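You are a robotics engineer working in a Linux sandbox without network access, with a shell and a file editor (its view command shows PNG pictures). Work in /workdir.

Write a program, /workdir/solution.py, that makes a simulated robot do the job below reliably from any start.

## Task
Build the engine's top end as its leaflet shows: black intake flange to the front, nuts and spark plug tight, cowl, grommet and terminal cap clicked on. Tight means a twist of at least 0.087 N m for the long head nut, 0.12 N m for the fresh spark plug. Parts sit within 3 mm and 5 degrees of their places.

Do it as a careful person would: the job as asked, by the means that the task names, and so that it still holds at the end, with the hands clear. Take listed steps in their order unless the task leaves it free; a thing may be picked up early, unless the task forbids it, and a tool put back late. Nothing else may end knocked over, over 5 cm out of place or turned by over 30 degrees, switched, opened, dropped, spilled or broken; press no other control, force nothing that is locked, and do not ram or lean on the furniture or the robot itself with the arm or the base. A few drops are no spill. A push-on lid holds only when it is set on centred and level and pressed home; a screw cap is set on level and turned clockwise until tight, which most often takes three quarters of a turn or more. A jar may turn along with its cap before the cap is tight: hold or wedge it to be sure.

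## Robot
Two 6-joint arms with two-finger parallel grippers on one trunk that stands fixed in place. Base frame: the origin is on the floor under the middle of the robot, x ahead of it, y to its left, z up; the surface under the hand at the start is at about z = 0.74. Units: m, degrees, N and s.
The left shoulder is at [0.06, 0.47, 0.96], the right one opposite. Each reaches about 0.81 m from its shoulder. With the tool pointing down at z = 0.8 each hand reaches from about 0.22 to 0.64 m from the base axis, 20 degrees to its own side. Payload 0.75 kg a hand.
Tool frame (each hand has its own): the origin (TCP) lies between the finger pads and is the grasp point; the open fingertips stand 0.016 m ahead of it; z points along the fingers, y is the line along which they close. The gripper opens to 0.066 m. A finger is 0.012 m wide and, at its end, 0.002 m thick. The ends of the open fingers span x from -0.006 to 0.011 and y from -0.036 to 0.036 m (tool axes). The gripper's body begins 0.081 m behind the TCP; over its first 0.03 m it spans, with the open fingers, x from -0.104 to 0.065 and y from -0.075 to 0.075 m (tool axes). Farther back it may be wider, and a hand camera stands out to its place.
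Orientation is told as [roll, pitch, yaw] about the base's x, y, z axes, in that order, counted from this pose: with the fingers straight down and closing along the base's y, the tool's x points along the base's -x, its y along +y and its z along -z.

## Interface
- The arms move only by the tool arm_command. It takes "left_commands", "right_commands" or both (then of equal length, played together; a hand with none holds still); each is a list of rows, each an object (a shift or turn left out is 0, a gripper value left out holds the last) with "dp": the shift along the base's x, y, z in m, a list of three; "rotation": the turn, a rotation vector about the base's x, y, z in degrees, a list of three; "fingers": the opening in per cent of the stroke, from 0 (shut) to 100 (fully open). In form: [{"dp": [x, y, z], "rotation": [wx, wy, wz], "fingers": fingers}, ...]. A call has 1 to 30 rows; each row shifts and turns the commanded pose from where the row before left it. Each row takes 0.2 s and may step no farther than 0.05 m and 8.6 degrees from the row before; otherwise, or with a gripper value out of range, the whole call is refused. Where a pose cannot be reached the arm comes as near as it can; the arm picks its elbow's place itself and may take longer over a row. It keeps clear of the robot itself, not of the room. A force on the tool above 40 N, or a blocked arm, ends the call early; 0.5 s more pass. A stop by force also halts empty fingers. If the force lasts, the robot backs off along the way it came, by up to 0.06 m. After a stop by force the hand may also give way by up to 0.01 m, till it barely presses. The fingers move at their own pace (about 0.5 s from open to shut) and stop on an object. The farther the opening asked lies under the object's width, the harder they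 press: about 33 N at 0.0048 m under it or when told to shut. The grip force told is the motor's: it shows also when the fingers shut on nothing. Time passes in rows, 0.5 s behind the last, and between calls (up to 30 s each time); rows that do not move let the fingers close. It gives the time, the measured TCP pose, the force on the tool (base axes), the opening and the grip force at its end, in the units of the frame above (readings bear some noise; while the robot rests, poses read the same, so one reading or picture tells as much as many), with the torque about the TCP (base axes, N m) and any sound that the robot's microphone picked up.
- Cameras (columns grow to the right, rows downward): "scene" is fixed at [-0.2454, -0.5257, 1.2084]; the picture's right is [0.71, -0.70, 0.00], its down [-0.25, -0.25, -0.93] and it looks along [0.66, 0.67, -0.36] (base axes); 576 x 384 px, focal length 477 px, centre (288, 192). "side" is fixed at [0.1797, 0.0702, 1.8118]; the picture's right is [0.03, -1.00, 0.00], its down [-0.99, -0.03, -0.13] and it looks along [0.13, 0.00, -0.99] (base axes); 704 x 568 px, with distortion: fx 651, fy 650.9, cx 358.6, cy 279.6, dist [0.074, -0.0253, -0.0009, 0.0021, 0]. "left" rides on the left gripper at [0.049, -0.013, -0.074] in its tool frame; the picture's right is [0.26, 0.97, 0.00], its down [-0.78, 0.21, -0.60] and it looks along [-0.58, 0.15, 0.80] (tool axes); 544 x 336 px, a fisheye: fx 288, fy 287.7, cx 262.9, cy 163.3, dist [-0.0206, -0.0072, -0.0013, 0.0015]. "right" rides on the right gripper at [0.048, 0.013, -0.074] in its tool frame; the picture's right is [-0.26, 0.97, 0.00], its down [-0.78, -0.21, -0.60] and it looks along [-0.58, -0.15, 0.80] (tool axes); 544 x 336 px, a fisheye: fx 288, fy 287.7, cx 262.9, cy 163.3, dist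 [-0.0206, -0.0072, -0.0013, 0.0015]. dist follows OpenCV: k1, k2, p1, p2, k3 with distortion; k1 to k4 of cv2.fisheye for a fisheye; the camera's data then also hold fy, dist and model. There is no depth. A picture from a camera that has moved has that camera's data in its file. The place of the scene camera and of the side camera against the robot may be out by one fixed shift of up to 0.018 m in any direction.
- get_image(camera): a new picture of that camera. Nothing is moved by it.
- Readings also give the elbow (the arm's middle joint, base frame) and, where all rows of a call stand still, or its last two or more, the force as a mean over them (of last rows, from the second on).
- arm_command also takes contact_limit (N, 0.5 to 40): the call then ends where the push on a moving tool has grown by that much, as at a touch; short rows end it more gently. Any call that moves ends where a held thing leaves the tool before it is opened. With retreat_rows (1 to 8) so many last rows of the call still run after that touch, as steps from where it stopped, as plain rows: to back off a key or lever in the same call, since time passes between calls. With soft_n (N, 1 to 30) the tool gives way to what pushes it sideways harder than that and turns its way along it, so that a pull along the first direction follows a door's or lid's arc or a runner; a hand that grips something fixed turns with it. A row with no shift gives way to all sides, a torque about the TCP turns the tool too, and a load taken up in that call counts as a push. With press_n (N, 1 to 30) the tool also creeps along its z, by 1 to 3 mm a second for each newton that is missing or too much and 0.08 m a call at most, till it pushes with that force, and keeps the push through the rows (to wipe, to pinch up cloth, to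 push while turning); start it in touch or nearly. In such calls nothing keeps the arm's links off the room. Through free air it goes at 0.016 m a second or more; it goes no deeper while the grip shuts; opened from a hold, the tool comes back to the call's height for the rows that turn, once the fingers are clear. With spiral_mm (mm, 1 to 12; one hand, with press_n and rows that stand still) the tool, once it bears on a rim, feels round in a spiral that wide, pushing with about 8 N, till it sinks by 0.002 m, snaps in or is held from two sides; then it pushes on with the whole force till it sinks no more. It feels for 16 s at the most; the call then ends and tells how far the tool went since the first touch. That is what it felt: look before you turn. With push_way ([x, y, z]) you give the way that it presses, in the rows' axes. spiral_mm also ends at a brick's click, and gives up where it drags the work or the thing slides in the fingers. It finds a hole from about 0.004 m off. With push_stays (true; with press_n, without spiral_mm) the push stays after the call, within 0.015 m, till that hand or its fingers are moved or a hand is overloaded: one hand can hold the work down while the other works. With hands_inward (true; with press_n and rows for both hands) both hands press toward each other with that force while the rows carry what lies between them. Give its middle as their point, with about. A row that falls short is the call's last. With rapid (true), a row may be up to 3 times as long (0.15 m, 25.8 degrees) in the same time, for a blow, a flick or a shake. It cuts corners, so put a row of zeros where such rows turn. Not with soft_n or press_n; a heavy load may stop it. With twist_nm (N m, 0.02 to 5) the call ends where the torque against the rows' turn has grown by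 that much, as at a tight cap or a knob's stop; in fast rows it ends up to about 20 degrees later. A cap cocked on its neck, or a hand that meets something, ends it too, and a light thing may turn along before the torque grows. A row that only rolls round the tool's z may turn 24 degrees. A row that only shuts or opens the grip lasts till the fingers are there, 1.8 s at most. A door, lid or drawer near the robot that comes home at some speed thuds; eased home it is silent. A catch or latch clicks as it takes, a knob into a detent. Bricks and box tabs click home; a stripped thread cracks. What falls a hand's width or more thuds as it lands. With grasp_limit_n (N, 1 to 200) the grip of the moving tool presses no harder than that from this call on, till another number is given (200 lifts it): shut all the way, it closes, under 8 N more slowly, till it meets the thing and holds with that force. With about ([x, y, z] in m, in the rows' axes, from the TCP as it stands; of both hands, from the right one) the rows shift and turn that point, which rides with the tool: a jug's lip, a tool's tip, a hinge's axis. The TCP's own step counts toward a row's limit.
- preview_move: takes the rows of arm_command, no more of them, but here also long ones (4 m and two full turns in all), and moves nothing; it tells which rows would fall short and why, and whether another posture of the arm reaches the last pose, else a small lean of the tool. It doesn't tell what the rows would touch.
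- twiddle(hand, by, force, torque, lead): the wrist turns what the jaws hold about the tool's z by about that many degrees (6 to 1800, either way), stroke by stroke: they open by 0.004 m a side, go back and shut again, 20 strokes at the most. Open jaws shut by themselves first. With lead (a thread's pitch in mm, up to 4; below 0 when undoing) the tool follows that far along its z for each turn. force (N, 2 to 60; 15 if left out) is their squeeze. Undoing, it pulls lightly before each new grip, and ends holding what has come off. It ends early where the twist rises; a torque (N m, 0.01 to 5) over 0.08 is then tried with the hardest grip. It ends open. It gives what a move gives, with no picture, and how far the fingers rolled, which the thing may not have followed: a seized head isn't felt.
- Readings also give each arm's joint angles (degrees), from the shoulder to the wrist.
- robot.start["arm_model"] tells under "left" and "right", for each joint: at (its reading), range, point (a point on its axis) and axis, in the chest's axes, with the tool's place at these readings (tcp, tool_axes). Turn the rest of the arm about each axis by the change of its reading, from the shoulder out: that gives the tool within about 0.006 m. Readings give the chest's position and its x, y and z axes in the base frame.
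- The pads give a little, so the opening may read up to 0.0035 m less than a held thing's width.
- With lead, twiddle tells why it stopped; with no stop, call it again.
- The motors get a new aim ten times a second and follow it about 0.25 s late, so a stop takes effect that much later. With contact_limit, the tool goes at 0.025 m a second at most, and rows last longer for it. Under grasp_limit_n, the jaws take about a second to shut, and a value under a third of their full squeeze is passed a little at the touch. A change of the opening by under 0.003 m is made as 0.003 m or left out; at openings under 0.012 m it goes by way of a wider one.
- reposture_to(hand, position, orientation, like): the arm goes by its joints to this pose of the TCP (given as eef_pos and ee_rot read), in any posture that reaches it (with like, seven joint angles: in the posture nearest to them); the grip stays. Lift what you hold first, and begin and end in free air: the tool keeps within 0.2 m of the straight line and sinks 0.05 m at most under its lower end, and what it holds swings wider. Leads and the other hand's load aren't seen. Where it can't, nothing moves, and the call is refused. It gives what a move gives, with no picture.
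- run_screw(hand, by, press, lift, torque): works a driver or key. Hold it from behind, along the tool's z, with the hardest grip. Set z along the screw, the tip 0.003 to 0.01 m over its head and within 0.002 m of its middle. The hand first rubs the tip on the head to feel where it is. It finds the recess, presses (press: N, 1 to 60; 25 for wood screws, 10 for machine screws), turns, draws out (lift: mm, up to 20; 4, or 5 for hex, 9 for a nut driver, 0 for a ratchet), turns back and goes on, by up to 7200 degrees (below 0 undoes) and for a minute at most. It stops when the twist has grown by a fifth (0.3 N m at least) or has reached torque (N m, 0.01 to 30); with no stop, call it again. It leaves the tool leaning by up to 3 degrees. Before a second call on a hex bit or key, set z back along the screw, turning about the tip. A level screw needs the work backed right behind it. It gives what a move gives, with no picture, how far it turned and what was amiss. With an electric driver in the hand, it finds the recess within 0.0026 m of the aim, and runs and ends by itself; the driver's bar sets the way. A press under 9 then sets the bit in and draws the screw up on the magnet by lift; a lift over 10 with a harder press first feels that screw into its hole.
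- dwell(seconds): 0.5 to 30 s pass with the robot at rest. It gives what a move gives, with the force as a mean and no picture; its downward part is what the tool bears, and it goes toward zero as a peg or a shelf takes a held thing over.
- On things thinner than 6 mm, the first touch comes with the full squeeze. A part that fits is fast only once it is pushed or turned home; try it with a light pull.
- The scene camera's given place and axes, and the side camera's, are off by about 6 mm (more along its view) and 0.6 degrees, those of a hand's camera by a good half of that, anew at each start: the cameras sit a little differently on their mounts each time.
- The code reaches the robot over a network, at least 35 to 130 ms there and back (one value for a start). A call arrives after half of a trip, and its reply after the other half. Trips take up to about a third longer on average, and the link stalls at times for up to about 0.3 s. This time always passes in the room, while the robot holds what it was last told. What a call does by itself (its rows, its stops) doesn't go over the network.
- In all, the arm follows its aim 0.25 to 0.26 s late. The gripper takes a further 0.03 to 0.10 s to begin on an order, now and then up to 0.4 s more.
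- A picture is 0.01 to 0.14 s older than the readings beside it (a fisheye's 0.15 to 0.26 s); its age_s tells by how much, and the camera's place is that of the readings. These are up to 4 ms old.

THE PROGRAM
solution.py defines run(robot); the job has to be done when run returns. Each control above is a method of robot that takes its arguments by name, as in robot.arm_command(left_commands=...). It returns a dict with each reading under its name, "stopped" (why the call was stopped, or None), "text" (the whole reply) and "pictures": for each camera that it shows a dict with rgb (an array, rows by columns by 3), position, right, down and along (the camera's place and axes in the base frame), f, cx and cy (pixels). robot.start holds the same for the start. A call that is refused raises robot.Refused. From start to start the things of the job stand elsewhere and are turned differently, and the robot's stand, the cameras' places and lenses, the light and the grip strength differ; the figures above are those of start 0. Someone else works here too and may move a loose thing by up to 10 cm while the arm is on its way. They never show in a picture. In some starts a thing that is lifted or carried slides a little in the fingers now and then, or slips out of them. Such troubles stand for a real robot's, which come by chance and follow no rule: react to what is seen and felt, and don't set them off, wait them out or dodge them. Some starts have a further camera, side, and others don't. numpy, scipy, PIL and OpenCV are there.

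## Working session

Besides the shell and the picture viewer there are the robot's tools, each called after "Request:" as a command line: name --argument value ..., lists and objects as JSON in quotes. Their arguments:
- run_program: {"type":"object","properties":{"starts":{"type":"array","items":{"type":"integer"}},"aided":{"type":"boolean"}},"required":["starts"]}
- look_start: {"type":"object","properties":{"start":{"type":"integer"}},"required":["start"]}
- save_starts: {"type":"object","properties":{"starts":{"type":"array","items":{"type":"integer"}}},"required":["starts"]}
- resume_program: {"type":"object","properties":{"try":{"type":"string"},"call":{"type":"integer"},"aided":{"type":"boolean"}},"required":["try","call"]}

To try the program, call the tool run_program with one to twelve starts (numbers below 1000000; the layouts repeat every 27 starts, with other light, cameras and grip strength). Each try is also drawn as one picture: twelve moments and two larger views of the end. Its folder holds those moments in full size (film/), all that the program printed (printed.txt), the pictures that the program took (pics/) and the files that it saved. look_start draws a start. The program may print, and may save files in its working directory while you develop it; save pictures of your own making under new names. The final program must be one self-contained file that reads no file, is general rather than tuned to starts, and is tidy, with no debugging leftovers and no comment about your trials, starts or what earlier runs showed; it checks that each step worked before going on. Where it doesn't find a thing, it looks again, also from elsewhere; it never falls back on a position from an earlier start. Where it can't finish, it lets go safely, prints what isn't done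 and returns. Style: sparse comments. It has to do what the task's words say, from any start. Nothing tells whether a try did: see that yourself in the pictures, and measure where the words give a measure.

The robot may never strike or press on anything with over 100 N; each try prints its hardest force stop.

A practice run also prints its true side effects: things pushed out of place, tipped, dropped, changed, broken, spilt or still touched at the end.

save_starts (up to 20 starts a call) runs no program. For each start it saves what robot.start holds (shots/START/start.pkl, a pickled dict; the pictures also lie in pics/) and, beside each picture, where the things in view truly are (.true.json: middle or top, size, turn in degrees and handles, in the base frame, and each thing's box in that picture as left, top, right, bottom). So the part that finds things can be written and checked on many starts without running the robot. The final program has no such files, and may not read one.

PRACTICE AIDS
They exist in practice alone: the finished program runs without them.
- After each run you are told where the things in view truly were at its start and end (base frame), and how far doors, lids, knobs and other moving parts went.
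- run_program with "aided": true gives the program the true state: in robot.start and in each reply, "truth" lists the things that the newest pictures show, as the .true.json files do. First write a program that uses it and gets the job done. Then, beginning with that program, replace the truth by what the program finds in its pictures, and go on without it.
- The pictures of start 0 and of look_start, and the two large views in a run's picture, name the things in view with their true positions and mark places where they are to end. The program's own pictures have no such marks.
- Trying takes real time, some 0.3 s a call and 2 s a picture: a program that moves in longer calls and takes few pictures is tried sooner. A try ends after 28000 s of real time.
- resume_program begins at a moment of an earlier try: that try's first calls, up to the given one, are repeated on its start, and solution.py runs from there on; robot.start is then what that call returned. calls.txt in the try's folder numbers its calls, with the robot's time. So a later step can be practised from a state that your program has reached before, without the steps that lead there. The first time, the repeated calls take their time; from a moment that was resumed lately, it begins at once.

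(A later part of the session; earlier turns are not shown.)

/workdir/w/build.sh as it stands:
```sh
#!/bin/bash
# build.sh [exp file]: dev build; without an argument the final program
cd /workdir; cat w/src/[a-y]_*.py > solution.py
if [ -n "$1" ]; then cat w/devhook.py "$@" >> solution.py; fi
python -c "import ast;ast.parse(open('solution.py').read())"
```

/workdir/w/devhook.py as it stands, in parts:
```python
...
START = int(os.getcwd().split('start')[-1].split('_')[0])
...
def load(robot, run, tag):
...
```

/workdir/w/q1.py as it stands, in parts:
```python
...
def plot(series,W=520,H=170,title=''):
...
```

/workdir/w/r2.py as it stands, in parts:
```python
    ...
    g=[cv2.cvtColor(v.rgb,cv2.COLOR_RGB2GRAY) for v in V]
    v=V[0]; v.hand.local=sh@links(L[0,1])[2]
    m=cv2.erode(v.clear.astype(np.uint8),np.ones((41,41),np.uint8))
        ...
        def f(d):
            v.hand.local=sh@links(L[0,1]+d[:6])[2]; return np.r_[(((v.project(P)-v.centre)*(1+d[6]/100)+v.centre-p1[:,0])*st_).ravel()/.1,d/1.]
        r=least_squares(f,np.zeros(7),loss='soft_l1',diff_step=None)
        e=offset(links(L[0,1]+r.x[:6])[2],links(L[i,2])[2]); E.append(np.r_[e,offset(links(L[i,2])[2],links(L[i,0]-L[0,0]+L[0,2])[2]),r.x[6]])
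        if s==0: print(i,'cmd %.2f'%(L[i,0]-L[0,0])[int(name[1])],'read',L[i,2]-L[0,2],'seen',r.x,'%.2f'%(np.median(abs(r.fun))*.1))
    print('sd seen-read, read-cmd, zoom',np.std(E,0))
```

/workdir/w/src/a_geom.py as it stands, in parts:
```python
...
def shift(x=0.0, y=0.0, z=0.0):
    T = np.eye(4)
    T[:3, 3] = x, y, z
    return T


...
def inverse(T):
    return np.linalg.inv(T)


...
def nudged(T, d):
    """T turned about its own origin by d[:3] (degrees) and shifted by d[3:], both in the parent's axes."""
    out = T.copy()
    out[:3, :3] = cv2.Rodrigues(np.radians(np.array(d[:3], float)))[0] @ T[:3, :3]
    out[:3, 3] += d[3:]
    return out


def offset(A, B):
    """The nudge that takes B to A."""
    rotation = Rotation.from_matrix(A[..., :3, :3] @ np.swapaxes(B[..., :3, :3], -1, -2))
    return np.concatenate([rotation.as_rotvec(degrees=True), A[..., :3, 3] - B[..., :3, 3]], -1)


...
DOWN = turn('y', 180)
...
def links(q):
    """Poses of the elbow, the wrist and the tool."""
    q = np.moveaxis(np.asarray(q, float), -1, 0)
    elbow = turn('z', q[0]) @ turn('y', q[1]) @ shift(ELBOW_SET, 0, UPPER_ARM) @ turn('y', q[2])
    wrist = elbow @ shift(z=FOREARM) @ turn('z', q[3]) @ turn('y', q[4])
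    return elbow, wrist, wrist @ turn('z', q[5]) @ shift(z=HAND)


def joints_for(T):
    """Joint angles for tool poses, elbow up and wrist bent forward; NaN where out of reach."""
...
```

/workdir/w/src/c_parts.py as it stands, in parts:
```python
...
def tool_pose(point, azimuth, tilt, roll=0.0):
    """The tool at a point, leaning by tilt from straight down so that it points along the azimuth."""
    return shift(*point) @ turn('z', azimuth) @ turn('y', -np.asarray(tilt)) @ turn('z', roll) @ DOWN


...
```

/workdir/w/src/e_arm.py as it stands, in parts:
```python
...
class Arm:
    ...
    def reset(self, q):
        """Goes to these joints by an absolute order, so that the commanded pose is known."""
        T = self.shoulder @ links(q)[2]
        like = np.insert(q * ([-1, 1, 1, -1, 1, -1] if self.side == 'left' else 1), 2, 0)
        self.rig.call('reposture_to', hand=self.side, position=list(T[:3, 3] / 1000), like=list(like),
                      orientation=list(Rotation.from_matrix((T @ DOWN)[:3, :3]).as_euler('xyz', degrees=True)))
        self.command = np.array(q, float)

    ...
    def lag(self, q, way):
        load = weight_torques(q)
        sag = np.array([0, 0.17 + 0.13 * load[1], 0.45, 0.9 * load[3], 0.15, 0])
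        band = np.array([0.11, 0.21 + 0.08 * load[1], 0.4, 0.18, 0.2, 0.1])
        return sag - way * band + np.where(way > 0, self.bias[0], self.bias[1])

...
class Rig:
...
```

View /workdir/w/m.png

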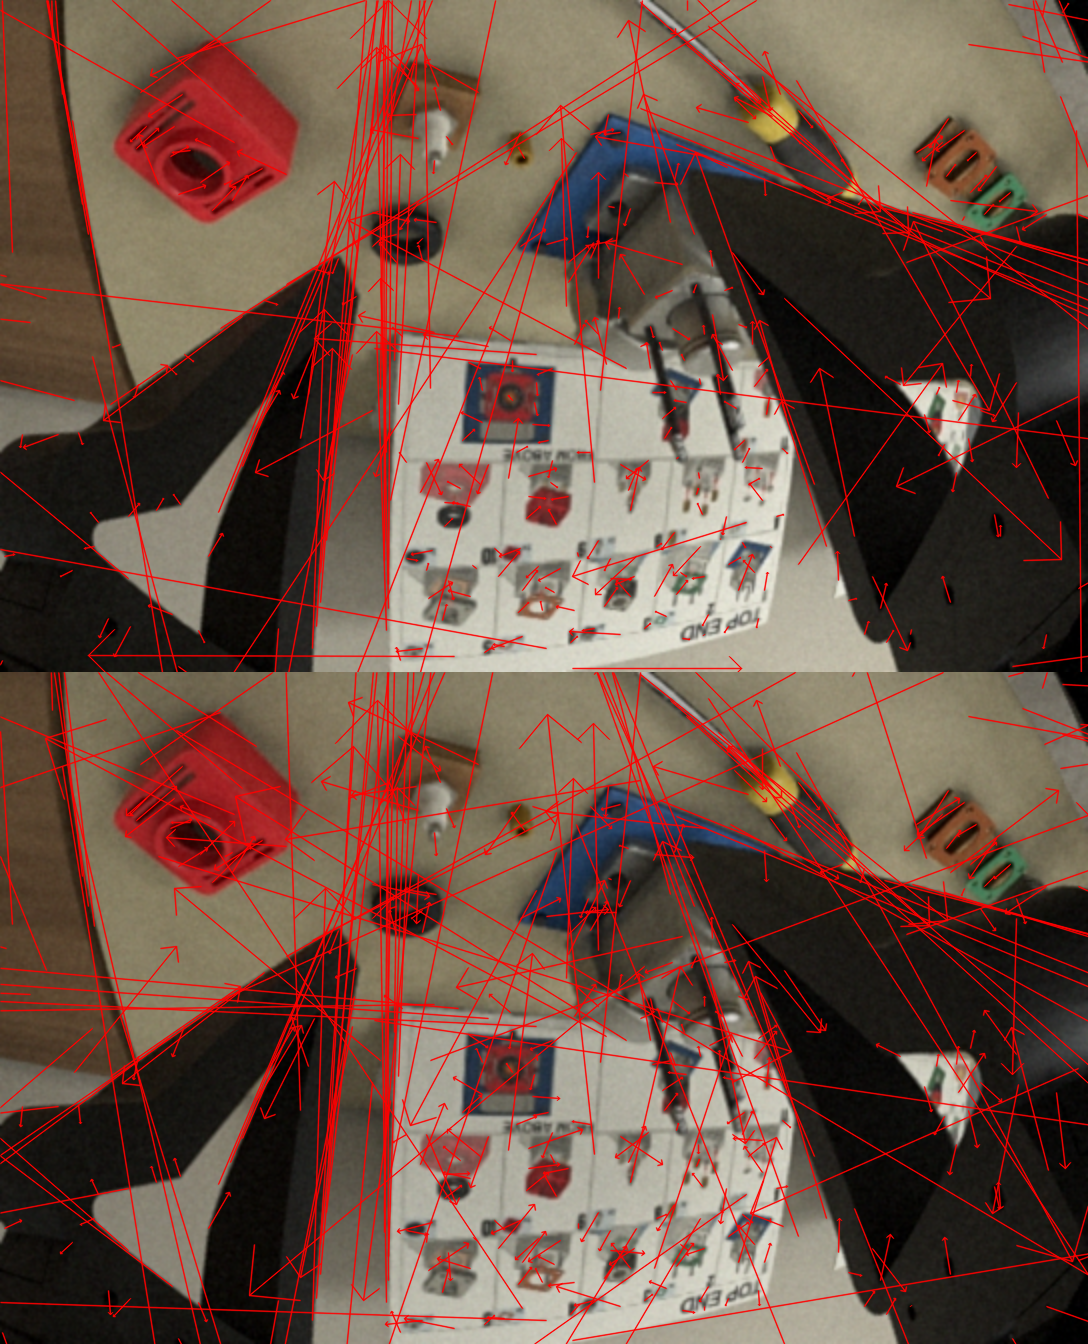

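```bash
cd /workdir; sed -i 's/^    v=V\[0\]; v.hand/    g=[np.clip(x*(g[0].mean()\/x.mean())+.5,0,255).astype(np.uint8) for x in g]\n    v=V[0]; v.hand/; s/(1+d\[6\]\/100)/1/; s/if s==0: print/if s==0 and i%2: print/' w/r2.py; python w/r2.py
```

```text
j5 54 {288.0}
1 cmd 0.06 read [0. 0. 0. 0. 0. 0.] seen [ 0.   -0.    0.03 -0.02 -0.04  0.01  0.  ] 0.04
3 cmd 0.18 read [ 0.01 -0.01  0.01 -0.01 -0.    0.02] seen [ 0.01 -0.01  0.   -0.02  0.    0.04  0.  ] 0.03
5 cmd 0.30 read [ 0.01 -0.01  0.01 -0.01 -0.    0.02] seen [-0.01 -0.02  0.05  0.   -0.05 -0.01  0.  ] 0.03
7 cmd 0.42 read [-0.04  0.01  0.14  0.2  -0.2   0.18] seen [-0.02 -0.01  0.26  0.03 -0.43  0.34  0.  ] 0.08
9 cmd 0.54 read [-0.04  0.01  0.14  0.2  -0.2   0.18] seen [-0.02 -0.01  0.24  0.05 -0.39  0.33  0.  ] 0.08
11 cmd 0.66 read [-0.02  0.02  0.19  0.1  -0.03  0.56] seen [ 0.03  0.07  0.12  0.01 -0.02  0.73  0.  ] 0.10
13 cmd 0.78 read [-0.02  0.02  0.19  0.1  -0.03  0.56] seen [-0.    0.06  0.13  0.07 -0.03  0.63  0.  ] 0.09
15 cmd 0.90 read [-0.02  0.02  0.19  0.1  -0.03  0.56] seen [ 0.02  0.06  0.15  0.02 -0.07  0.71  0.  ] 0.10
17 cmd 1.02 read [-0.02  0.02  0.19  0.1  -0.03  0.56] seen [0.02 0.08 0.09 0.05 0.01 0.68 0.  ] 0.10
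19 cmd 1.14 read [ 0.02  0.08  0.13  0.51 -0.01  0.63] seen [-0.04  0.01  0.31  0.49 -0.3   0.58  0.  ] 0.13
21 cmd 1.26 read [ 0.02  0.08  0.13  0.51 -0.01  0.63] seen [-0.04  0.02  0.31  0.49 -0.29  0.58  0.  ] 0.14
23 cmd 1.38 read [ 0.02  0.08  0.13  0.51 -0.01  0.63] seen [-0.04  0.02  0.3   0.48 -0.29  0.59  0.  ] 0.12
25 cmd 1.50 read [-0.02  0.1   0.11  0.43 -0.32  1.21] seen [-0.14  0.05  0.28  0.59 -0.64  0.88  0.  ] 0.14
27 cmd 1.62 read [-0.03  0.08  0.13  0.43 -0.33  1.2 ] seen [-0.12  0.05  0.28  0.54 -0.63  0.94  0.  ] 0.14
29 cmd 1.74 read [-0.02  0.05  0.26 -0.06 -0.53  2.06] seen [-0.04  0.08  0.21 -0.15 -0.54  2.13  0.  ] 0.14
31 cmd 1.86 read [-0.02  0.05  0.26 -0.06 -0.53  2.06] seen [-0.03  0.06  0.21 -0.15 -0.51  2.14  0.  ] 0.14
sd seen-read, read-cmd, zoom [0.05 0.04 0.05 0.11 0.23 0.14 0.16 0.12 0.16 0.52 0.44 0.52 0.  ]
j0 46 {288.0}
sd seen-read, read-cmd, zoom [0.04 0.07 0.02 0.13 0.26 0.21 0.05 0.05 0.1  0.27 0.36 0.31 0.  ]
j4 63 {288.0}
sd seen-read, read-cmd, zoom [0.04 0.05 0.06 0.18 0.33 0.26 0.19 0.15 0.12 0.42 0.77 0.44 0.  ]
```

```bash
cd /workdir; cat w/y4.py; echo; cat w/y3.py | head -60; cat w/p1.py
```

```text
def cmd(arm, q, centre=False):
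    d = q - arm.q; moves = np.abs(d) > .04
    idle = arm.q - arm.lag(q, 0) if centre else arm.command
    idle = np.where(np.arange(6) == 1, arm.command, idle)
    return np.where(moves, q - arm.lag(q, np.sign(d)), idle)
def go(arm, q, rows=False, centre=False, learn=.0):
    before = arm.q; c = cmd(arm, q, centre)
    arm.send([c]) if rows else arm.reset(c)
    for row, way in enumerate((1, -1)):
        arm.bias[row] = np.clip(arm.bias[row] + ((q - before) * way > .04) * learn * np.clip(arm.q - q, -.4, .4), -.4, .4)
def tip(arm, q): return carry(arm.calibration.hand(q), [TIP])[..., 0, :]
def correct(arm, goal, qT, K):
    q = arm.q; miss = goal - tip(arm, q)
    if K[0] == 'all' or norm(miss) > 3.5: return go(arm, qT, centre=K[1], learn=K[2])
    J = ((tip(arm, q + .01 * np.eye(6)) - tip(arm, q)) / .01).T; best = None; W = np.array([1 / .25, 1 / .25, 1 / .9])
    for js in ([0], [3], [2], [4], [2, 4], [0, 4], [3, 4], [0, 2], [2, 3], [0, 2, 4], [2, 3, 4]):
        A = J[:, js] * W[:, None]; d = np.linalg.solve(A.T @ A + np.eye(len(js)) / .5 ** 2, A.T @ (W * miss))
        c = ((A @ d - W * miss) ** 2).sum() + (d ** 2).sum() / .25 + 1.0 * len(js) + K[3] * (0 in js)
        if best is None or c < best[0]: best = c, js, d
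    q[best[1]] += best[2]; go(arm, q, centre=K[1], learn=K[2])
def run(robot):
    rig = Rig(robot); rng = np.random.default_rng(START); out = {}
    for arm in rig.arms: arm.reset(arm.parked)
    Ks = [('all', False, 0), ('all', True, .25), ('few', False, 0, 2), ('few', True, 0, 2), ('few', False, .25, 2), ('few', True, .25, 2), ('few', True, .25, -1)]
    arm = rig.arms[START % 2]; s = 1 if arm.side == 'left' else -1
    p, az, tilt = (((470, 0, 980), -s * 48, 25), ((330, s * 230, 890), -s * 40, 10), ((560, 0, 980), -s * 40, 38))[START // 2 % 3]
    for i in range(12):
        for K in Ks:
            arm.bias[:] = 0
            T = tool_pose(np.add(p, rng.normal(0, 6, 3)), az + rng.normal(0, 20), tilt); Z = lambda z: joints_for(inverse(arm.shoulder) @ shift(z=z) @ T)
            go(arm, Z(22) + rng.normal(0, 3, 6) * [1, .3, 0, 1, 1, 1] + [0, -2, 3, 0, 0, 0]); go(arm, Z(15), learn=K[2]); go(arm, Z(0), learn=K[2]); goal = tip(arm, Z(0)); E = []
            for n in range(12):
                miss = tip(arm, arm.q) - goal; E.append(miss)
                if norm(miss[:2]) < .45 and abs(miss[2]) < 1.2: break
                correct(arm, goal, Z(0), K)
            h = links(arm.q)[2]; go(arm, joints_for(shift(z=-6) @ h), centre=K[1])
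            out.setdefault(K, []).append((E, tip(arm, arm.q) - goal + [0, 0, 6], offset(h, links(Z(0))[2])[:3]))
    arm.reset(arm.parked); pickle.dump(out, open('out.pkl', 'wb'))



def run(robot):
    rig = Rig(robot); rng = np.random.default_rng(START); out = []
    for arm in rig.arms: arm.reset(arm.parked)
    for arm in rig.arms:
        s = 1 if arm.side == 'left' else -1
        for p, az, tilt in (((470, 0, 970), -s * 48, 25), ((330, s * 230, 870), -s * 40, 10), ((580, 0, 970), -s * 40, 40)):
            q0 = joints_for(inverse(arm.shoulder) @ tool_pose(p, az, tilt)); arm.reset(q0); c0 = arm.command.copy(); L = [('go', arm.command.copy(), arm.q)]
            for i in range(60):
                c = c0 + rng.normal(0, 1, 6) if i % 6 == 0 else arm.command + (rng.random(6) < .6) * (rng.normal(0, .25, 6) + .2 * np.sign(c - c0))
                try: arm.reset(c)
                except Trouble as e: log(e); continue
                L.append((1, arm.command.copy(), arm.q))
                if i % 10 == 5: rig.call('dwell', seconds=1); L.append(('dwell', arm.command.copy(), arm.q))
            out.append((arm.side, p, q0, L))
        arm.reset(arm.parked)
    pickle.dump(out, open('out.pkl', 'wb'))
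    arm = rig.left
    for z in (850, 800, 785, 775, 770, 766, 763, 760, 757, 754, 751, 748, 760, 800):
        try:
            arm.reset(joints_for(inverse(arm.shoulder) @ tool_pose((400, 165, z), -40, 10))); log(z, arm.reading('eef_pos') * 1e3, arm.reading('force'), rig.reply['time_s'], rig.reply['stopped'])
            if z == 751: log(rig.reply['text'])
        except Trouble as e: log(z, e)
    arm.reset(arm.parked)
exec(open('w/dev.py').read())
cv2.setNumThreads(1)
def bench_of(s):
    b,V=survey(s); truth=b.things
    things,unknown=pickle.load(open('/tmp/det%d.pkl'%s,'rb'))
    K={k.name:k for k in KINDS}
    b.things=[Part(K[n],T) for n,T in things if n!='washer']+[p for p in truth if p.kind is WASHER]
    b.unknown=unknown; b.unseen[:]=False; b.floor=clutter_heights(b.unknown,b.rig.left.base[0,3]+116)
    return b
if __name__=='__main__':
  for s in map(int,sys.argv[1:]):
    b=bench_of(s); out=[]; t=time.time()
    for seat in seats():
        L=[]
        log=lambda *a:L.append(a)
        pl=[Planner(b,p,seat) for p in b.loose(seat.kind)]
        p=min(pl,key=lambda p:min(p.at_rest(a).min() for a in b.rig.arms))
        c,arm,way,tw,stage=p.first_leg()
        out.append('%s %s%.0f(%.0f)t%.0f%s'%(seat.kind.name.split()[0][:4],arm.side[0].upper(),c,p.at_rest(arm)[:,way].min(),lean(seat.kind.tools[way]@DOWN),'' if stage is None else 'S'))
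        p.part.local=seat.pose; p.part.mounted=True
    print(s-108,'%.0fs'%(time.time()-t),' '.join(out),flush=True)
```

```bash
cd /workdir; cat > w/r4.py <<'E'
exec(open('w/dev.py').read())
out=pickle.load(open('runs/042_start135/out.pkl','rb'))
sh=shift(60,-470,960)
def co(q):
    T=sh@links(q)[2]; R=Rotation.from_matrix((T@DOWN)[...,:3,:3])
    return np.c_[T[:,:3,3],R.as_euler('xyz',degrees=True)]
for key in (('repo','j5'),('repo','j0'),('repo','j4'),('rows','j5')):
    L=out[key]; C,Q=co(L[:,0]),co(L[:,1]); print(key)
    for i in range(1,50):
        d=Q[i]-Q[i-1]
        if abs(d).max()>.15: print(i,C[i],d.round(1),(L[i,1]-L[i-1,1]))
E
python w/r4.py
```

```text
('repo', 'j5')
5 [ 330.   -230.    900.      0.12  -25.     39.72] [-0.7  0.4 -0.1  0.3  0.1 -0.2] [-0.    0.   -0.01  0.48  0.1  -0.25]
12 [ 330.   -230.    900.      0.28  -25.     39.34] [ 0.1 -0.1  0.  -0.  -0.  -0.3] [ 0.06  0.   -0.   -0.32  0.01  0.61]
13 [ 330.   -230.    900.      0.3   -25.     39.28] [ 0.4 -0.5 -0.4 -0.  -0.1 -0.3] [-0.04  0.01  0.11 -0.26 -0.22  0.47]
20 [ 330.   -230.    900.      0.47  -25.     38.9 ] [-0.9  0.6  0.2  0.4  0.1 -0.1] [-0.04 -0.05 -0.03  0.83  0.14 -0.69]
26 [ 330.   -230.    900.      0.61  -24.99   38.57] [ 0.4 -0.3 -0.   0.   0.  -0.5] [ 0.05  0.02 -0.02 -0.49  0.02  0.93]
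27 [ 330.   -230.    900.      0.63  -24.99   38.51] [ 0.3  0.  -0.2 -0.  -0.  -0.1] [-0.01  0.07 -0.03 -0.08 -0.03  0.15]
37 [ 330.   -230.    900.      0.86  -24.99   37.96] [-0.3 -0.2 -0.1  0.2  0.1 -0.4] [-0.02 -0.02  0.01  0.11  0.1   0.25]
45 [ 330.   -230.    900.      1.05  -24.98   37.52] [ 0.3 -0.2  0.1  0.1 -0.1 -0.7] [ 0.07 -0.03  0.05 -0.49 -0.1   1.14]
('repo', 'j0')
4 [ 329.66 -229.62  900.     -0.    -25.     40.08] [-0.2  0.  -0.1  0.   0.  -0.1] [ 0.06 -0.01  0.04 -0.14 -0.02  0.27]
5 [ 329.58 -229.53  900.      0.    -25.     40.1 ] [-0.1 -0.3 -0.1 -0.3  0.1  0.3] [ 0.09  0.01 -0.02 -0.45  0.13  0.21]
7 [ 329.41 -229.34  900.     -0.    -25.     40.14] [-0.8  1.   0.3  0.  -0.   0.2] [ 0.21 -0.03 -0.04  0.    0.07  0.  ]
15 [ 328.74 -228.59  900.     -0.    -25.     40.3 ] [-0.7  0.9 -0.3  0.   0.   0. ] [ 0.24  0.06  0.01 -0.22 -0.06  0.41]
19 [ 328.4  -228.21  900.     -0.    -25.     40.38] [-1.7  0.8 -0.1  0.2  0.1  0.6] [ 0.03 -0.08  0.09  0.95  0.07 -1.36]
23 [ 328.06 -227.84  900.     -0.    -25.     40.46] [ 0.   0.  -0.5  0.  -0.  -0. ] [ 0.    0.07  0.04 -0.01 -0.11  0.01]
28 [ 327.64 -227.37  900.     -0.    -25.     40.56] [-0.  -0.1  0.   0.1  0.1 -0.3] [-0.    0.02 -0.06 -0.04  0.14  0.3 ]
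32 [ 327.3  -227.    900.     -0.    -25.     40.64] [-0.2  0.2  0.   0.  -0.  -0.1] [ 0.09 -0.    0.   -0.17  0.    0.32]
37 [ 326.88 -226.53  900.     -0.    -25.     40.74] [-0.1  0.2 -0.   0.   0.   0. ] [ 0.04  0.01 -0.01 -0.04  0.    0.08]
39 [ 326.71 -226.35  900.     -0.    -25.     40.78] [-0.2  0.1  0.   0.   0.   0.4] [-0.08 -0.02  0.02  0.42 -0.01 -0.81]
47 [ 326.03 -225.6   900.      0.    -25.     40.94] [-1.   1.5  0.1  0.1 -0.   0.1] [ 0.27  0.03 -0.06  0.07  0.03  0.09]
('repo', 'j4')
10 [ 328.86 -231.1   899.27   -0.03  -24.5    40.  ] [-1.3 -1.4 -0.6 -0.   0.5  0.1] [-0.07 -0.07  0.05  0.22  0.51 -0.35]
21 [ 327.6  -232.32  898.49   -0.07  -23.95   40.  ] [-0.9 -1.2 -0.8  0.   0.4 -0.4] [ 0.05  0.    0.06 -0.33  0.35  0.7 ]
22 [ 327.49 -232.43  898.42   -0.07  -23.9    40.  ] [-0.3 -0.5 -0.2  0.   0.2 -0.1] [-0.01  0.   -0.02 -0.04  0.22  0.12]
28 [ 326.8  -233.09  898.     -0.09  -23.6    40.  ] [-0.4 -0.2 -0.2  0.   0.1 -0. ] [ 0.02 -0.01  0.03 -0.    0.08  0.02]
32 [ 326.34 -233.54  897.72   -0.1   -23.4    40.  ] [-1.4 -1.6 -1.  -0.1  0.8  0. ] [-0.    0.07 -0.1  -0.08  0.84  0.07]
47 [ 324.61 -235.21  896.7    -0.15  -22.65   40.  ] [-1.4 -0.1 -0.7  0.3  0.3  0.1] [-0.07  0.01  0.06  0.77  0.2  -0.83]
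49 [ 324.38 -235.43  896.56   -0.15  -22.55   40.  ] [-0.4 -1.6 -0.4 -0.4  0.3  0.3] [ 0.01 -0.06  0.07 -0.55  0.3   0.21]
('rows', 'j5')
3 [ 330.   -230.    900.      0.07  -25.     39.83] [ 0.5  0.3  0.3  0.  -0.2 -0.1] [ 0.01 -0.01  0.01 -0.13 -0.2   0.21]
5 [ 330.   -230.    900.      0.12  -25.     39.72] [ 0.4 -0.1 -0.1 -0.   0.  -0.1] [-0.04  0.05 -0.04 -0.05 -0.01  0.1 ]
8 [ 330.   -230.    900.      0.19  -25.     39.56] [ 0.4 -0.5 -0.   0.1  0.  -0.7] [ 0.   -0.    0.   -0.41  0.01  1.01]
16 [ 330.   -230.    900.      0.37  -25.     39.12] [-0.5 -0.   0.  -0.  -0.   0. ] [ 0.07 -0.06  0.07 -0.06 -0.01  0.12]
18 [ 330.   -230.    900.      0.42  -25.     39.01] [-0.4  0.1 -0.1  0.1  0.  -0.2] [ 0.06 -0.03  0.06 -0.02 -0.03  0.25]
25 [ 330.   -230.    900.      0.58  -24.99   38.62] [ 0.6  0.5  0.4  0.2 -0.2 -0.4] [-0.02  0.01 -0.04  0.06 -0.18  0.29]
32 [ 330.   -230.    900.      0.75  -24.99   38.23] [-0.2 -0.1 -0.1  0.1  0.1 -0.4] [ 0.06  0.01 -0.03 -0.17  0.12  0.56]
33 [ 330.   -230.    900.      0.77  -24.99   38.18] [-0.6  0.4 -0.1 -0.   0.   0.2] [ 0.09 -0.02  0.05  0.1  -0.03 -0.19]
34 [ 330.   -230.    900.      0.79  -24.99   38.12] [ 0.   0.  -0.4  0.   0.1 -0. ] [-0.    0.09 -0.04  0.02  0.05 -0.02]
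36 [ 330.   -230.    900.      0.84  -24.99   38.01] [-0.1  0.3  0.1  0.2 -0.  -0.2] [-0.02  0.   -0.03  0.28  0.01 -0.09]
40 [ 330.   -230.    900.      0.93  -24.98   37.79] [ 0.6  0.2  0.4  0.  -0.2  0. ] [-0.04 -0.02  0.   -0.   -0.18 -0.04]
41 [ 330.   -230.    900.      0.96  -24.98   37.74] [ 0.2 -0.1  0.   0.1 -0.  -0.6] [ 0.06  0.02 -0.02 -0.38  0.01  0.94]
42 [ 330.   -230.    900.      0.98  -24.98   37.68] [ 0.1 -0.2  0.   0.   0.   0. ] [-0.04 -0.01  0.01  0.04 -0.   -0.08]
49 [ 330.   -230.    900.      1.14  -24.98   37.3 ] [ 0.2 -0.2  0.   0.1 -0.  -0.4] [-0.01  0.   -0.   -0.13  0.    0.47]
```

```bash
cd /workdir; cat > w/y7.py <<'E'


def run(robot):
    rig = Rig(robot); out = {}
    for arm in rig.arms: arm.reset(arm.parked)
    arm = rig.right
    T = tool_pose((470, 0, 980), 48, 25); J = lambda T: joints_for(inverse(arm.shoulder) @ T)
    tests = dict(same=[0] * 6, x=[0, 0, 0, .1, 0, 0], roll=[.04, 0, 0, 0, 0, 0], z=[0, 0, 0, 0, 0, .1]) if START == 135 else dict(same=[0] * 6, y=[0, 0, 0, 0, .1, 0], yaw=[0, 0, .04, 0, 0, 0])
    for name, d in tests.items():
        L = []
        for i in range(40):
            B = nudged(T, np.multiply(d, i))
            if START == 135: arm.reset(J(shift(z=15) @ B))
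            else: arm.reset(J(B) - [1.5, 3, -2, 2, 2, 2])
            a = arm.q; arm.reset(J(B)); L.append((arm.command.copy(), arm.q, a))
        out[name] = np.array(L)
    arm.reset(arm.parked); pickle.dump(out, open('out.pkl', 'wb'))
E
w/build.sh w/y7.py
```

```text
(no output)
```

Request:
run_program --starts '[135,136]' --aided true

```text
start 135: the program ran to its end; ended at 275 s after 323 calls; force stops 0; side effects: none; picture: runs/044_start135/film.png
truly, at the start (base frame, m): base gasket middle [0.305, 0.3, 0.756], turned -90.0 degrees; cylinder barrel middle [0.309, 0.404, 0.764], turned -166.0 degrees; copper head gasket middle [0.304, 0.21, 0.756], turned -88.0 degrees; cylinder head middle [0.531, 0.213, 0.754], turned 114.0 degrees; head washer middle [0.281, -0.141, 0.747], turned -85.0 degrees; head washer middle [0.285, -0.173, 0.756], turned -90.0 degrees; head washer middle [0.284, -0.205, 0.747], turned -88.0 degrees; head washer middle [0.285, -0.251, 0.751], turned -88.0 degrees; long head nut middle [0.427, -0.07, 0.748], turned -81.0 degrees; long head nut middle [0.264, -0.065, 0.748], turned -127.0 degrees; long head nut middle [0.351, -0.142, 0.748], turned -102.0 degrees; long head nut middle [0.319, -0.155, 0.748], turned -92.0 degrees; fresh spark plug middle [0.415, -0.12, 0.767], turned -90.0 degrees; red cowl middle [0.45, -0.223, 0.761], turned 48.0 degrees; cowl grommet middle [0.507, -0.106, 0.747], turned -97.0 degrees; terminal cap middle [0.56, -0.138, 0.756], turned -68.0 degrees
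truly, at the end (base frame, m): base gasket middle [0.305, 0.3, 0.756], turned -90.0 degrees; cylinder barrel middle [0.309, 0.404, 0.764], turned -166.0 degrees; copper head gasket middle [0.304, 0.21, 0.756], turned -88.0 degrees; cylinder head middle [0.531, 0.213, 0.754], turned 114.0 degrees; head washer middle [0.281, -0.141, 0.747], turned -85.0 degrees; head washer middle [0.285, -0.173, 0.756], turned -90.0 degrees; head washer middle [0.284, -0.205, 0.747], turned -88.0 degrees; head washer middle [0.285, -0.251, 0.751], turned -88.0 degrees; long head nut middle [0.427, -0.07, 0.748], turned -81.0 degrees; long head nut middle [0.264, -0.065, 0.748], turned -127.0 degrees; long head nut middle [0.351, -0.142, 0.748], turned -102.0 degrees; long head nut middle [0.319, -0.155, 0.748], turned -92.0 degrees; fresh spark plug middle [0.415, -0.12, 0.767], turned -90.0 degrees; red cowl middle [0.45, -0.223, 0.761], turned 48.0 degrees; cowl grommet middle [0.507, -0.106, 0.747], turned -97.0 degrees; terminal cap middle [0.56, -0.138, 0.756], turned -68.0 degrees

start 136: the program ran to its end; ended at 201 s after 243 calls; force stops 0; side effects: none; picture: runs/044_start136/film.png
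truly, at the start (base frame, m): base gasket middle [0.305, 0.3, 0.756], turned -90.0 degrees; cylinder barrel middle [0.407, 0.168, 0.764], turned 163.0 degrees; copper head gasket middle [0.305, 0.21, 0.756], turned -90.0 degrees; cylinder head middle [0.418, 0.285, 0.754], turned -75.0 degrees; head washer middle [0.285, -0.129, 0.756], turned -90.0 degrees; head washer middle [0.282, -0.188, 0.747], turned -92.0 degrees; head washer middle [0.285, -0.217, 0.756], turned -90.0 degrees; head washer middle [0.285, -0.261, 0.756], turned -90.0 degrees; long head nut middle [0.366, -0.06, 0.745], turned -141.0 degrees; long head nut middle [0.341, -0.101, 0.748], turned -62.0 degrees; long head nut middle [0.349, -0.183, 0.748], turned -114.0 degrees; long head nut middle [0.354, -0.273, 0.745], turned 169.0 degrees; fresh spark plug middle [0.415, -0.12, 0.767], turned -90.0 degrees; red cowl middle [0.433, -0.194, 0.761], turned -93.0 degrees; cowl grommet middle [0.5, -0.08, 0.747], turned -88.0 degrees; terminal cap middle [0.463, -0.262, 0.756], turned -69.0 degrees
truly, at the end (base frame, m): base gasket middle [0.305, 0.3, 0.756], turned -90.0 degrees; cylinder barrel middle [0.407, 0.168, 0.764], turned 163.0 degrees; copper head gasket middle [0.305, 0.21, 0.756], turned -90.0 degrees; cylinder head middle [0.418, 0.285, 0.754], turned -75.0 degrees; head washer middle [0.285, -0.129, 0.756], turned -90.0 degrees; head washer middle [0.282, -0.188, 0.747], turned -92.0 degrees; head washer middle [0.285, -0.217, 0.756], turned -90.0 degrees; head washer middle [0.285, -0.261, 0.756], turned -90.0 degrees; long head nut middle [0.366, -0.06, 0.745], turned -141.0 degrees; long head nut middle [0.341, -0.101, 0.748], turned -62.0 degrees; long head nut middle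 [0.349, -0.183, 0.748], turned -114.0 degrees; long head nut middle [0.354, -0.273, 0.745], turned 169.0 degrees; fresh spark plug middle [0.415, -0.12, 0.767], turned -90.0 degrees; red cowl middle [0.433, -0.194, 0.761], turned -93.0 degrees; cowl grommet middle [0.5, -0.08, 0.747], turned -88.0 degrees; terminal cap middle [0.463, -0.262, 0.756], turned -69.0 degrees
```

```bash
cd /workdir; sed -n 1,25p w/q1.py; cat > w/r5.py <<'E'
exec(open('w/dev.py').read())
for s in 135,136:
  out=pickle.load(open('runs/044_start%d/out.pkl'%s,'rb'))
  for k,L in out.items():
    e=offset(links(L[:,1])[2],links(L[:,0])[2]); d=L[:,1]-L[:,0]
    print(s,k,'pose sd',e.std(0),'diff sd',np.diff(e,axis=0).std(0)/1.41,'joint mean',d.mean(0),'sd',d.std(0))
    if k in('same','x','y'): print('   ',e[:30,3].round(1)); print('   ',d[:30,3].round(1))
E
python w/r5.py
```

```text
import pickle,numpy as np,sys,cv2
def plot(series,W=520,H=170,title=''):
    im=np.full((H,W,3),255,np.uint8); ys=np.concatenate([s[1] for s in series]); lo,hi=ys.min()-.05,ys.max()+.05; xs=np.concatenate([s[0] for s in series]); x0,x1=xs.min(),xs.max()
    for x,y,c,line in series:
        P=np.c_[(x-x0)/(x1-x0+1e-9)*(W-40)+35,(hi-y)/(hi-lo)*(H-10)+5].astype(int)
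        if line: cv2.polylines(im,[P],False,c,1)
        else:
            for p in P: cv2.circle(im,tuple(map(int,p)),2,c,-1)
    cv2.putText(im,'%.2f'%hi,(0,12),0,.35,(0,0,0)); cv2.putText(im,'%.2f'%lo,(0,H-3),0,.35,(0,0,0)); cv2.putText(im,title,(60,12),0,.4,(0,0,0)); cv2.rectangle(im,(0,0),(W-1,H-1),(150,150,150))
    return im
if __name__=='__main__':
    O=pickle.load(open('runs/040_start135/out.pkl','rb')); cols=[]
    for side,p,q0,L in [O[0],O[3],O[4]]:
        C=np.array([l[1] for l in L]); Q=np.array([l[2] for l in L]); ims=[]
        for j in range(6):
            e=Q[:,j]-C[:,j]; d=np.r_[0,np.diff(Q[:,j])]; i=np.arange(len(e))*1.
            ims.append(plot([(i,e,(200,200,200),1),(i[d>.02],e[d>.02],(0,0,255),0),(i[d<-.02],e[d<-.02],(255,0,0),0),(i[abs(d)<=.02],e[abs(d)<=.02],(0,160,0),0)],title='%s %s j%d'%(side,p,j)))
        cols.append(np.vstack(ims))
    cv2.imwrite('w/a.png',np.hstack(cols))
135 same pose sd [0.05 0.05 0.   0.17 0.14 0.68] diff sd [0.05 0.04 0.   0.17 0.14 0.69] joint mean [ 0.02  0.99 -0.15  0.08  0.53  0.08] sd [0.01 0.05 0.14 0.   0.1  0.01]
    [-1.3 -1.1 -0.9 -1.1 -0.9 -1.  -1.1 -0.9 -1.  -1.1 -1.3 -0.9 -1.2 -0.9 -0.9 -1.3 -0.9 -1.1 -0.9 -0.8 -1.  -1.  -1.  -0.9 -1.  -1.  -0.9 -0.4 -1.  -1.2]
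    [0.1 0.1 0.1 0.1 0.1 0.1 0.1 0.1 0.1 0.1 0.1 0.1 0.1 0.1 0.1 0.1 0.1 0.1 0.1 0.1 0.1 0.1 0.1 0.1 0.1 0.1 0.1 0.1 0.1 0.1]
135 x pose sd [0.09 0.07 0.03 0.4  0.23 1.11] diff sd [0.05 0.05 0.01 0.15 0.13 0.76] joint mean [ 0.13  0.99 -0.21 -0.01  0.59  0.17] sd [0.05 0.06 0.16 0.05 0.1  0.03]
    [-0.9 -0.9 -0.9 -0.9 -1.2 -1.  -1.2 -1.4 -1.3 -1.5 -1.4 -1.8 -1.7 -1.8 -1.9 -1.9 -2.  -1.8 -2.2 -2.  -1.7 -2.2 -2.1 -2.  -1.8 -2.2 -2.1 -2.  -2.1 -2.3]
    [ 0.1  0.1  0.1  0.1  0.1  0.1  0.1  0.1  0.   0.   0.   0.   0.   0.   0.   0.   0.  -0.1 -0.1 -0.  -0.  -0.1 -0.  -0.1 -0.1 -0.1 -0.  -0.  -0.1 -0.1]
135 roll pose sd [0.17 0.1  0.03 0.66 0.63 1.78] diff sd [0.07 0.05 0.   0.2  0.2  0.84] joint mean [ 0.04  2.21 -0.25 -0.17  0.58  0.11] sd [0.09 0.17 0.26 0.1  0.23 0.07]
135 z pose sd [0.06 0.06 0.05 0.22 0.21 0.86] diff sd [0.05 0.05 0.03 0.18 0.22 0.82] joint mean [-0.17  1.12 -0.09  0.19  0.46 -0.17] sd [0.01 0.04 0.17 0.02 0.1  0.06]
136 same pose sd [0.12 0.14 0.1  0.25 0.29 0.44] diff sd [0.13 0.16 0.09 0.27 0.28 0.45] joint mean [ 0.02  0.35  0.91 -0.22 -0.13 -0.27] sd [0.06 0.17 0.33 0.14 0.3  0.13]
    [-1.3 -1.4 -1.6 -0.7 -1.  -1.3 -0.7 -1.1 -0.9 -1.6 -1.  -1.1 -1.7 -1.2 -0.8 -1.2 -1.  -1.1 -1.2 -1.3 -1.  -1.3 -0.8 -1.1 -1.3 -1.1 -1.3 -0.8 -1.  -1.6]
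    [-0.1 -0.3 -0.2  0.  -0.1 -0.2 -0.2 -0.2 -0.1 -0.4 -0.  -0.2 -0.2 -0.3 -0.3 -0.4 -0.1 -0.4 -0.1 -0.5 -0.1 -0.3 -0.1 -0.1 -0.4 -0.2 -0.3 -0.1 -0.1 -0.5]
136 y pose sd [0.18 0.13 0.11 0.3  0.3  0.54] diff sd [0.19 0.14 0.1  0.35 0.31 0.53] joint mean [ 0.02  0.3   0.99 -0.21 -0.21 -0.21] sd [0.06 0.2  0.34 0.14 0.32 0.16]
    [-0.8 -1.3 -1.1 -1.7 -0.9 -1.  -0.9 -1.3 -1.3 -1.1 -1.2 -0.8 -0.9 -1.4 -0.9 -1.  -1.2 -1.2 -1.4 -0.9 -0.7 -1.2 -1.1 -1.7 -0.9 -1.5 -1.5 -0.7 -1.4 -0.6]
    [-0.2 -0.1 -0.1 -0.3 -0.4 -0.3 -0.2 -0.1 -0.1 -0.4 -0.5 -0.1 -0.1 -0.2 -0.2 -0.4 -0.3 -0.3 -0.3 -0.2 -0.  -0.1 -0.2 -0.2 -0.3 -0.3 -0.2 -0.3 -0.2 -0.1]
136 yaw pose sd [0.15 0.15 0.12 0.24 0.3  0.73] diff sd [0.17 0.16 0.13 0.26 0.29 0.69] joint mean [ 0.03  0.31  0.97 -0.28 -0.18 -0.19] sd [0.06 0.18 0.32 0.15 0.3  0.15]
```

```bash
cd /workdir; cat > w/y8.py <<'E'


def run(robot):
    rig = Rig(robot); out = []; rng = np.random.default_rng(START)
    for arm in rig.arms: arm.reset(arm.parked)
    arm = rig.arms[START % 2]; s = 1 if arm.side == 'left' else -1
    for p, az, tilt in (((470, 0, 980), -s * 48, 25), ((330, s * 230, 890), -s * 40, 10)):
        q0 = joints_for(inverse(arm.shoulder) @ tool_pose(p, az, tilt)); L = []
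        for i in range(70):
            way = rng.choice([-1, 1], 6); q = q0 + rng.normal(0, .3, 6)
            a = q - way * np.array([1, 1.5, 2, 2, 2, 2]); arm.reset(a - arm.lag(a, -way)); arm.reset(q - arm.lag(q, way)); c1, q1 = arm.command.copy(), arm.q
            d = rng.uniform(-1, 1, 6) * [.5, 2.0, 1.5, 1.2, 1.2, 1.2]; c = q1 - arm.lag(q, 0) + d
            arm.reset(c); L.append((way, c1, q1, c, arm.q, d))
        out.append(np.array(L))
    arm.reset(arm.parked); pickle.dump(out, open('out.pkl', 'wb'))
E
w/build.sh w/y8.py
```

```text
(no output)
```

Request:
run_program --starts '[135,136,138]' --aided true

```text
start 135: the program ran to its end; ended at 352 s after 423 calls; force stops 0; side effects: none; picture: runs/045_start135/film.png
truly, at the start (base frame, m): base gasket middle [0.305, 0.3, 0.756], turned -90.0 degrees; cylinder barrel middle [0.309, 0.404, 0.764], turned -166.0 degrees; copper head gasket middle [0.304, 0.21, 0.756], turned -88.0 degrees; cylinder head middle [0.531, 0.213, 0.754], turned 114.0 degrees; head washer middle [0.281, -0.141, 0.747], turned -85.0 degrees; head washer middle [0.285, -0.173, 0.756], turned -90.0 degrees; head washer middle [0.284, -0.205, 0.747], turned -88.0 degrees; head washer middle [0.285, -0.251, 0.751], turned -88.0 degrees; long head nut middle [0.427, -0.07, 0.748], turned -81.0 degrees; long head nut middle [0.264, -0.065, 0.748], turned -127.0 degrees; long head nut middle [0.351, -0.142, 0.748], turned -102.0 degrees; long head nut middle [0.319, -0.155, 0.748], turned -92.0 degrees; fresh spark plug middle [0.415, -0.12, 0.767], turned -90.0 degrees; red cowl middle [0.45, -0.223, 0.761], turned 48.0 degrees; cowl grommet middle [0.507, -0.106, 0.747], turned -97.0 degrees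; terminal cap middle [0.56, -0.138, 0.756], turned -68.0 degrees
truly, at the end (base frame, m): base gasket middle [0.305, 0.3, 0.756], turned -90.0 degrees; cylinder barrel middle [0.309, 0.404, 0.764], turned -166.0 degrees; copper head gasket middle [0.304, 0.21, 0.756], turned -88.0 degrees; cylinder head middle [0.531, 0.213, 0.754], turned 114.0 degrees; head washer middle [0.281, -0.141, 0.747], turned -85.0 degrees; head washer middle [0.285, -0.173, 0.756], turned -90.0 degrees; head washer middle [0.284, -0.205, 0.747], turned -88.0 degrees; head washer middle [0.285, -0.251, 0.751], turned -88.0 degrees; long head nut middle [0.427, -0.07, 0.748], turned -81.0 degrees; long head nut middle [0.264, -0.065, 0.748], turned -127.0 degrees; long head nut middle [0.351, -0.142, 0.748], turned -102.0 degrees; long head nut middle [0.319, -0.155, 0.748], turned -92.0 degrees; fresh spark plug middle [0.415, -0.12, 0.767], turned -90.0 degrees; red cowl middle [0.45, -0.223, 0.761], turned 48.0 degrees; cowl grommet middle [0.507, -0.106, 0.747], turned -97.0 degrees; terminal cap middle [0.56, -0.138, 0.756], turned -68.0 degrees

start 136: the program ran to its end; ended at 343 s after 423 calls; force stops 0; side effects: none; picture: runs/045_start136/film.png
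truly, at the start (base frame, m): base gasket middle [0.305, 0.3, 0.756], turned -90.0 degrees; cylinder barrel middle [0.407, 0.168, 0.764], turned 163.0 degrees; copper head gasket middle [0.305, 0.21, 0.756], turned -90.0 degrees; cylinder head middle [0.418, 0.285, 0.754], turned -75.0 degrees; head washer middle [0.285, -0.129, 0.756], turned -90.0 degrees; head washer middle [0.282, -0.188, 0.747], turned -92.0 degrees; head washer middle [0.285, -0.217, 0.756], turned -90.0 degrees; head washer middle [0.285, -0.261, 0.756], turned -90.0 degrees; long head nut middle [0.366, -0.06, 0.745], turned -141.0 degrees; long head nut middle [0.341, -0.101, 0.748], turned -62.0 degrees; long head nut middle [0.349, -0.183, 0.748], turned -114.0 degrees; long head nut middle [0.354, -0.273, 0.745], turned 169.0 degrees; fresh spark plug middle [0.415, -0.12, 0.767], turned -90.0 degrees; red cowl middle [0.433, -0.194, 0.761], turned -93.0 degrees; cowl grommet middle [0.5, -0.08, 0.747], turned -88.0 degrees; terminal cap middle [0.463, -0.262, 0.756], turned -69.0 degrees
truly, at the end (base frame, m): base gasket middle [0.305, 0.3, 0.756], turned -90.0 degrees; cylinder barrel middle [0.407, 0.168, 0.764], turned 163.0 degrees; copper head gasket middle [0.305, 0.21, 0.756], turned -90.0 degrees; cylinder head middle [0.418, 0.285, 0.754], turned -75.0 degrees; head washer middle [0.285, -0.129, 0.756], turned -90.0 degrees; head washer middle [0.282, -0.188, 0.747], turned -92.0 degrees; head washer middle [0.285, -0.217, 0.756], turned -90.0 degrees; head washer middle [0.285, -0.261, 0.756], turned -90.0 degrees; long head nut middle [0.366, -0.06, 0.745], turned -141.0 degrees; long head nut middle [0.341, -0.101, 0.748], turned -62.0 degrees; long head nut middle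 [0.349, -0.183, 0.748], turned -114.0 degrees; long head nut middle [0.354, -0.273, 0.745], turned 169.0 degrees; fresh spark plug middle [0.415, -0.12, 0.767], turned -90.0 degrees; red cowl middle [0.433, -0.194, 0.761], turned -93.0 degrees; cowl grommet middle [0.5, -0.08, 0.747], turned -88.0 degrees; terminal cap middle [0.463, -0.262, 0.756], turned -69.0 degrees

start 138: the program ran to its end; ended at 351 s after 423 calls; force stops 0; side effects: none; picture: runs/045_start138/film.png
truly, at the start (base frame, m): base gasket middle [0.305, 0.3, 0.756], turned -90.0 degrees; cylinder barrel middle [0.408, 0.139, 0.764], turned -94.0 degrees; copper head gasket middle [0.305, 0.21, 0.756], turned -90.0 degrees; cylinder head middle [0.503, 0.331, 0.754], turned -72.0 degrees; head washer middle [0.285, -0.129, 0.756], turned -90.0 degrees; head washer middle [0.285, -0.173, 0.756], turned -90.0 degrees; head washer middle [0.284, -0.23, 0.747], turned -76.0 degrees; head washer middle [0.285, -0.261, 0.756], turned -90.0 degrees; long head nut middle [0.369, -0.14, 0.748], turned -85.0 degrees; long head nut middle [0.349, -0.182, 0.745], turned 177.0 degrees; long head nut middle [0.424, -0.178, 0.748], turned -92.0 degrees; long head nut middle [0.225, -0.141, 0.748], turned -91.0 degrees; fresh spark plug middle [0.415, -0.12, 0.767], turned -90.0 degrees; red cowl middle [0.445, -0.248, 0.761], turned -81.0 degrees; cowl grommet middle [0.537, -0.063, 0.747], turned -108.0 degrees; terminal cap middle [0.63, -0.148, 0.749], turned 27.0 degrees
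truly, at the end (base frame, m): base gasket middle [0.305, 0.3, 0.756], turned -90.0 degrees; cylinder barrel middle [0.408, 0.139, 0.764], turned -94.0 degrees; copper head gasket middle [0.305, 0.21, 0.756], turned -90.0 degrees; cylinder head middle [0.503, 0.331, 0.754], turned -72.0 degrees; head washer middle [0.285, -0.129, 0.756], turned -90.0 degrees; head washer middle [0.285, -0.173, 0.756], turned -90.0 degrees; head washer middle [0.284, -0.23, 0.747], turned -76.0 degrees; head washer middle [0.285, -0.261, 0.756], turned -90.0 degrees; long head nut middle [0.369, -0.14, 0.748], turned -85.0 degrees; long head nut middle [0.349, -0.182, 0.745], turned 177.0 degrees; long head nut middle [0.424, -0.178, 0.748], turned -92.0 degrees; long head nut middle [0.225, -0.141, 0.748], turned -91.0 degrees; fresh spark plug middle [0.415, -0.12, 0.767], turned -90.0 degrees; red cowl middle [0.445, -0.248, 0.761], turned -81.0 degrees; cowl grommet middle [0.537, -0.063, 0.747], turned -108.0 degrees; terminal cap middle [0.63, -0.148, 0.749], turned 27.0 degrees
```

```bash
cd /workdir; cat > w/r6.py <<'E'
import sys; sys.path.insert(0,'w')
from q1 import *
np.set_printoptions(precision=2,suppress=True)
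cols=[]
for s in 135,136,138:
  for L in pickle.load(open('runs/045_start%d/out.pkl'%s,'rb')):
    way,c1,q1,c,q,d=np.moveaxis(L,1,0); e=q1-c1
    P=np.array([e[way[:,j]>0,j].mean() for j in range(6)]); M=np.array([e[way[:,j]<0,j].mean() for j in range(6)])
    print(s,'sag',(P+M)/2,'band',(M-P)/2)
    cols.append(np.vstack([plot([(d[way[:,j]>0,j],(q-q1)[way[:,j]>0,j],(0,0,255),0),(d[way[:,j]<0,j],(q-q1)[way[:,j]<0,j],(255,0,0),0)],W=270,H=160,title='j%d'%j) for j in range(6)]))
cv2.imwrite('w/m.png',np.hstack(cols))
E
python w/r6.py
```

```text
135 sag [ 0.01  1.3   0.49 -0.06  0.09  0.04] band [0.05 0.97 0.38 0.24 0.22 0.18]
135 sag [-0.01  0.76  0.4  -0.01  0.06  0.02] band [0.15 0.61 0.43 0.21 0.27 0.28]
136 sag [0.02 1.34 0.47 0.01 0.12 0.04] band [0.03 0.98 0.51 0.22 0.31 0.21]
136 sag [ 0.02  0.75  0.43 -0.01  0.04  0.04] band [0.15 0.67 0.49 0.19 0.28 0.19]
138 sag [-0.01  1.31  0.52  0.03  0.07 -0.01] band [0.01 1.02 0.47 0.23 0.26 0.23]
138 sag [-0.01  0.75  0.41  0.03  0.06 -0.01] band [0.14 0.63 0.48 0.24 0.24 0.17]
```

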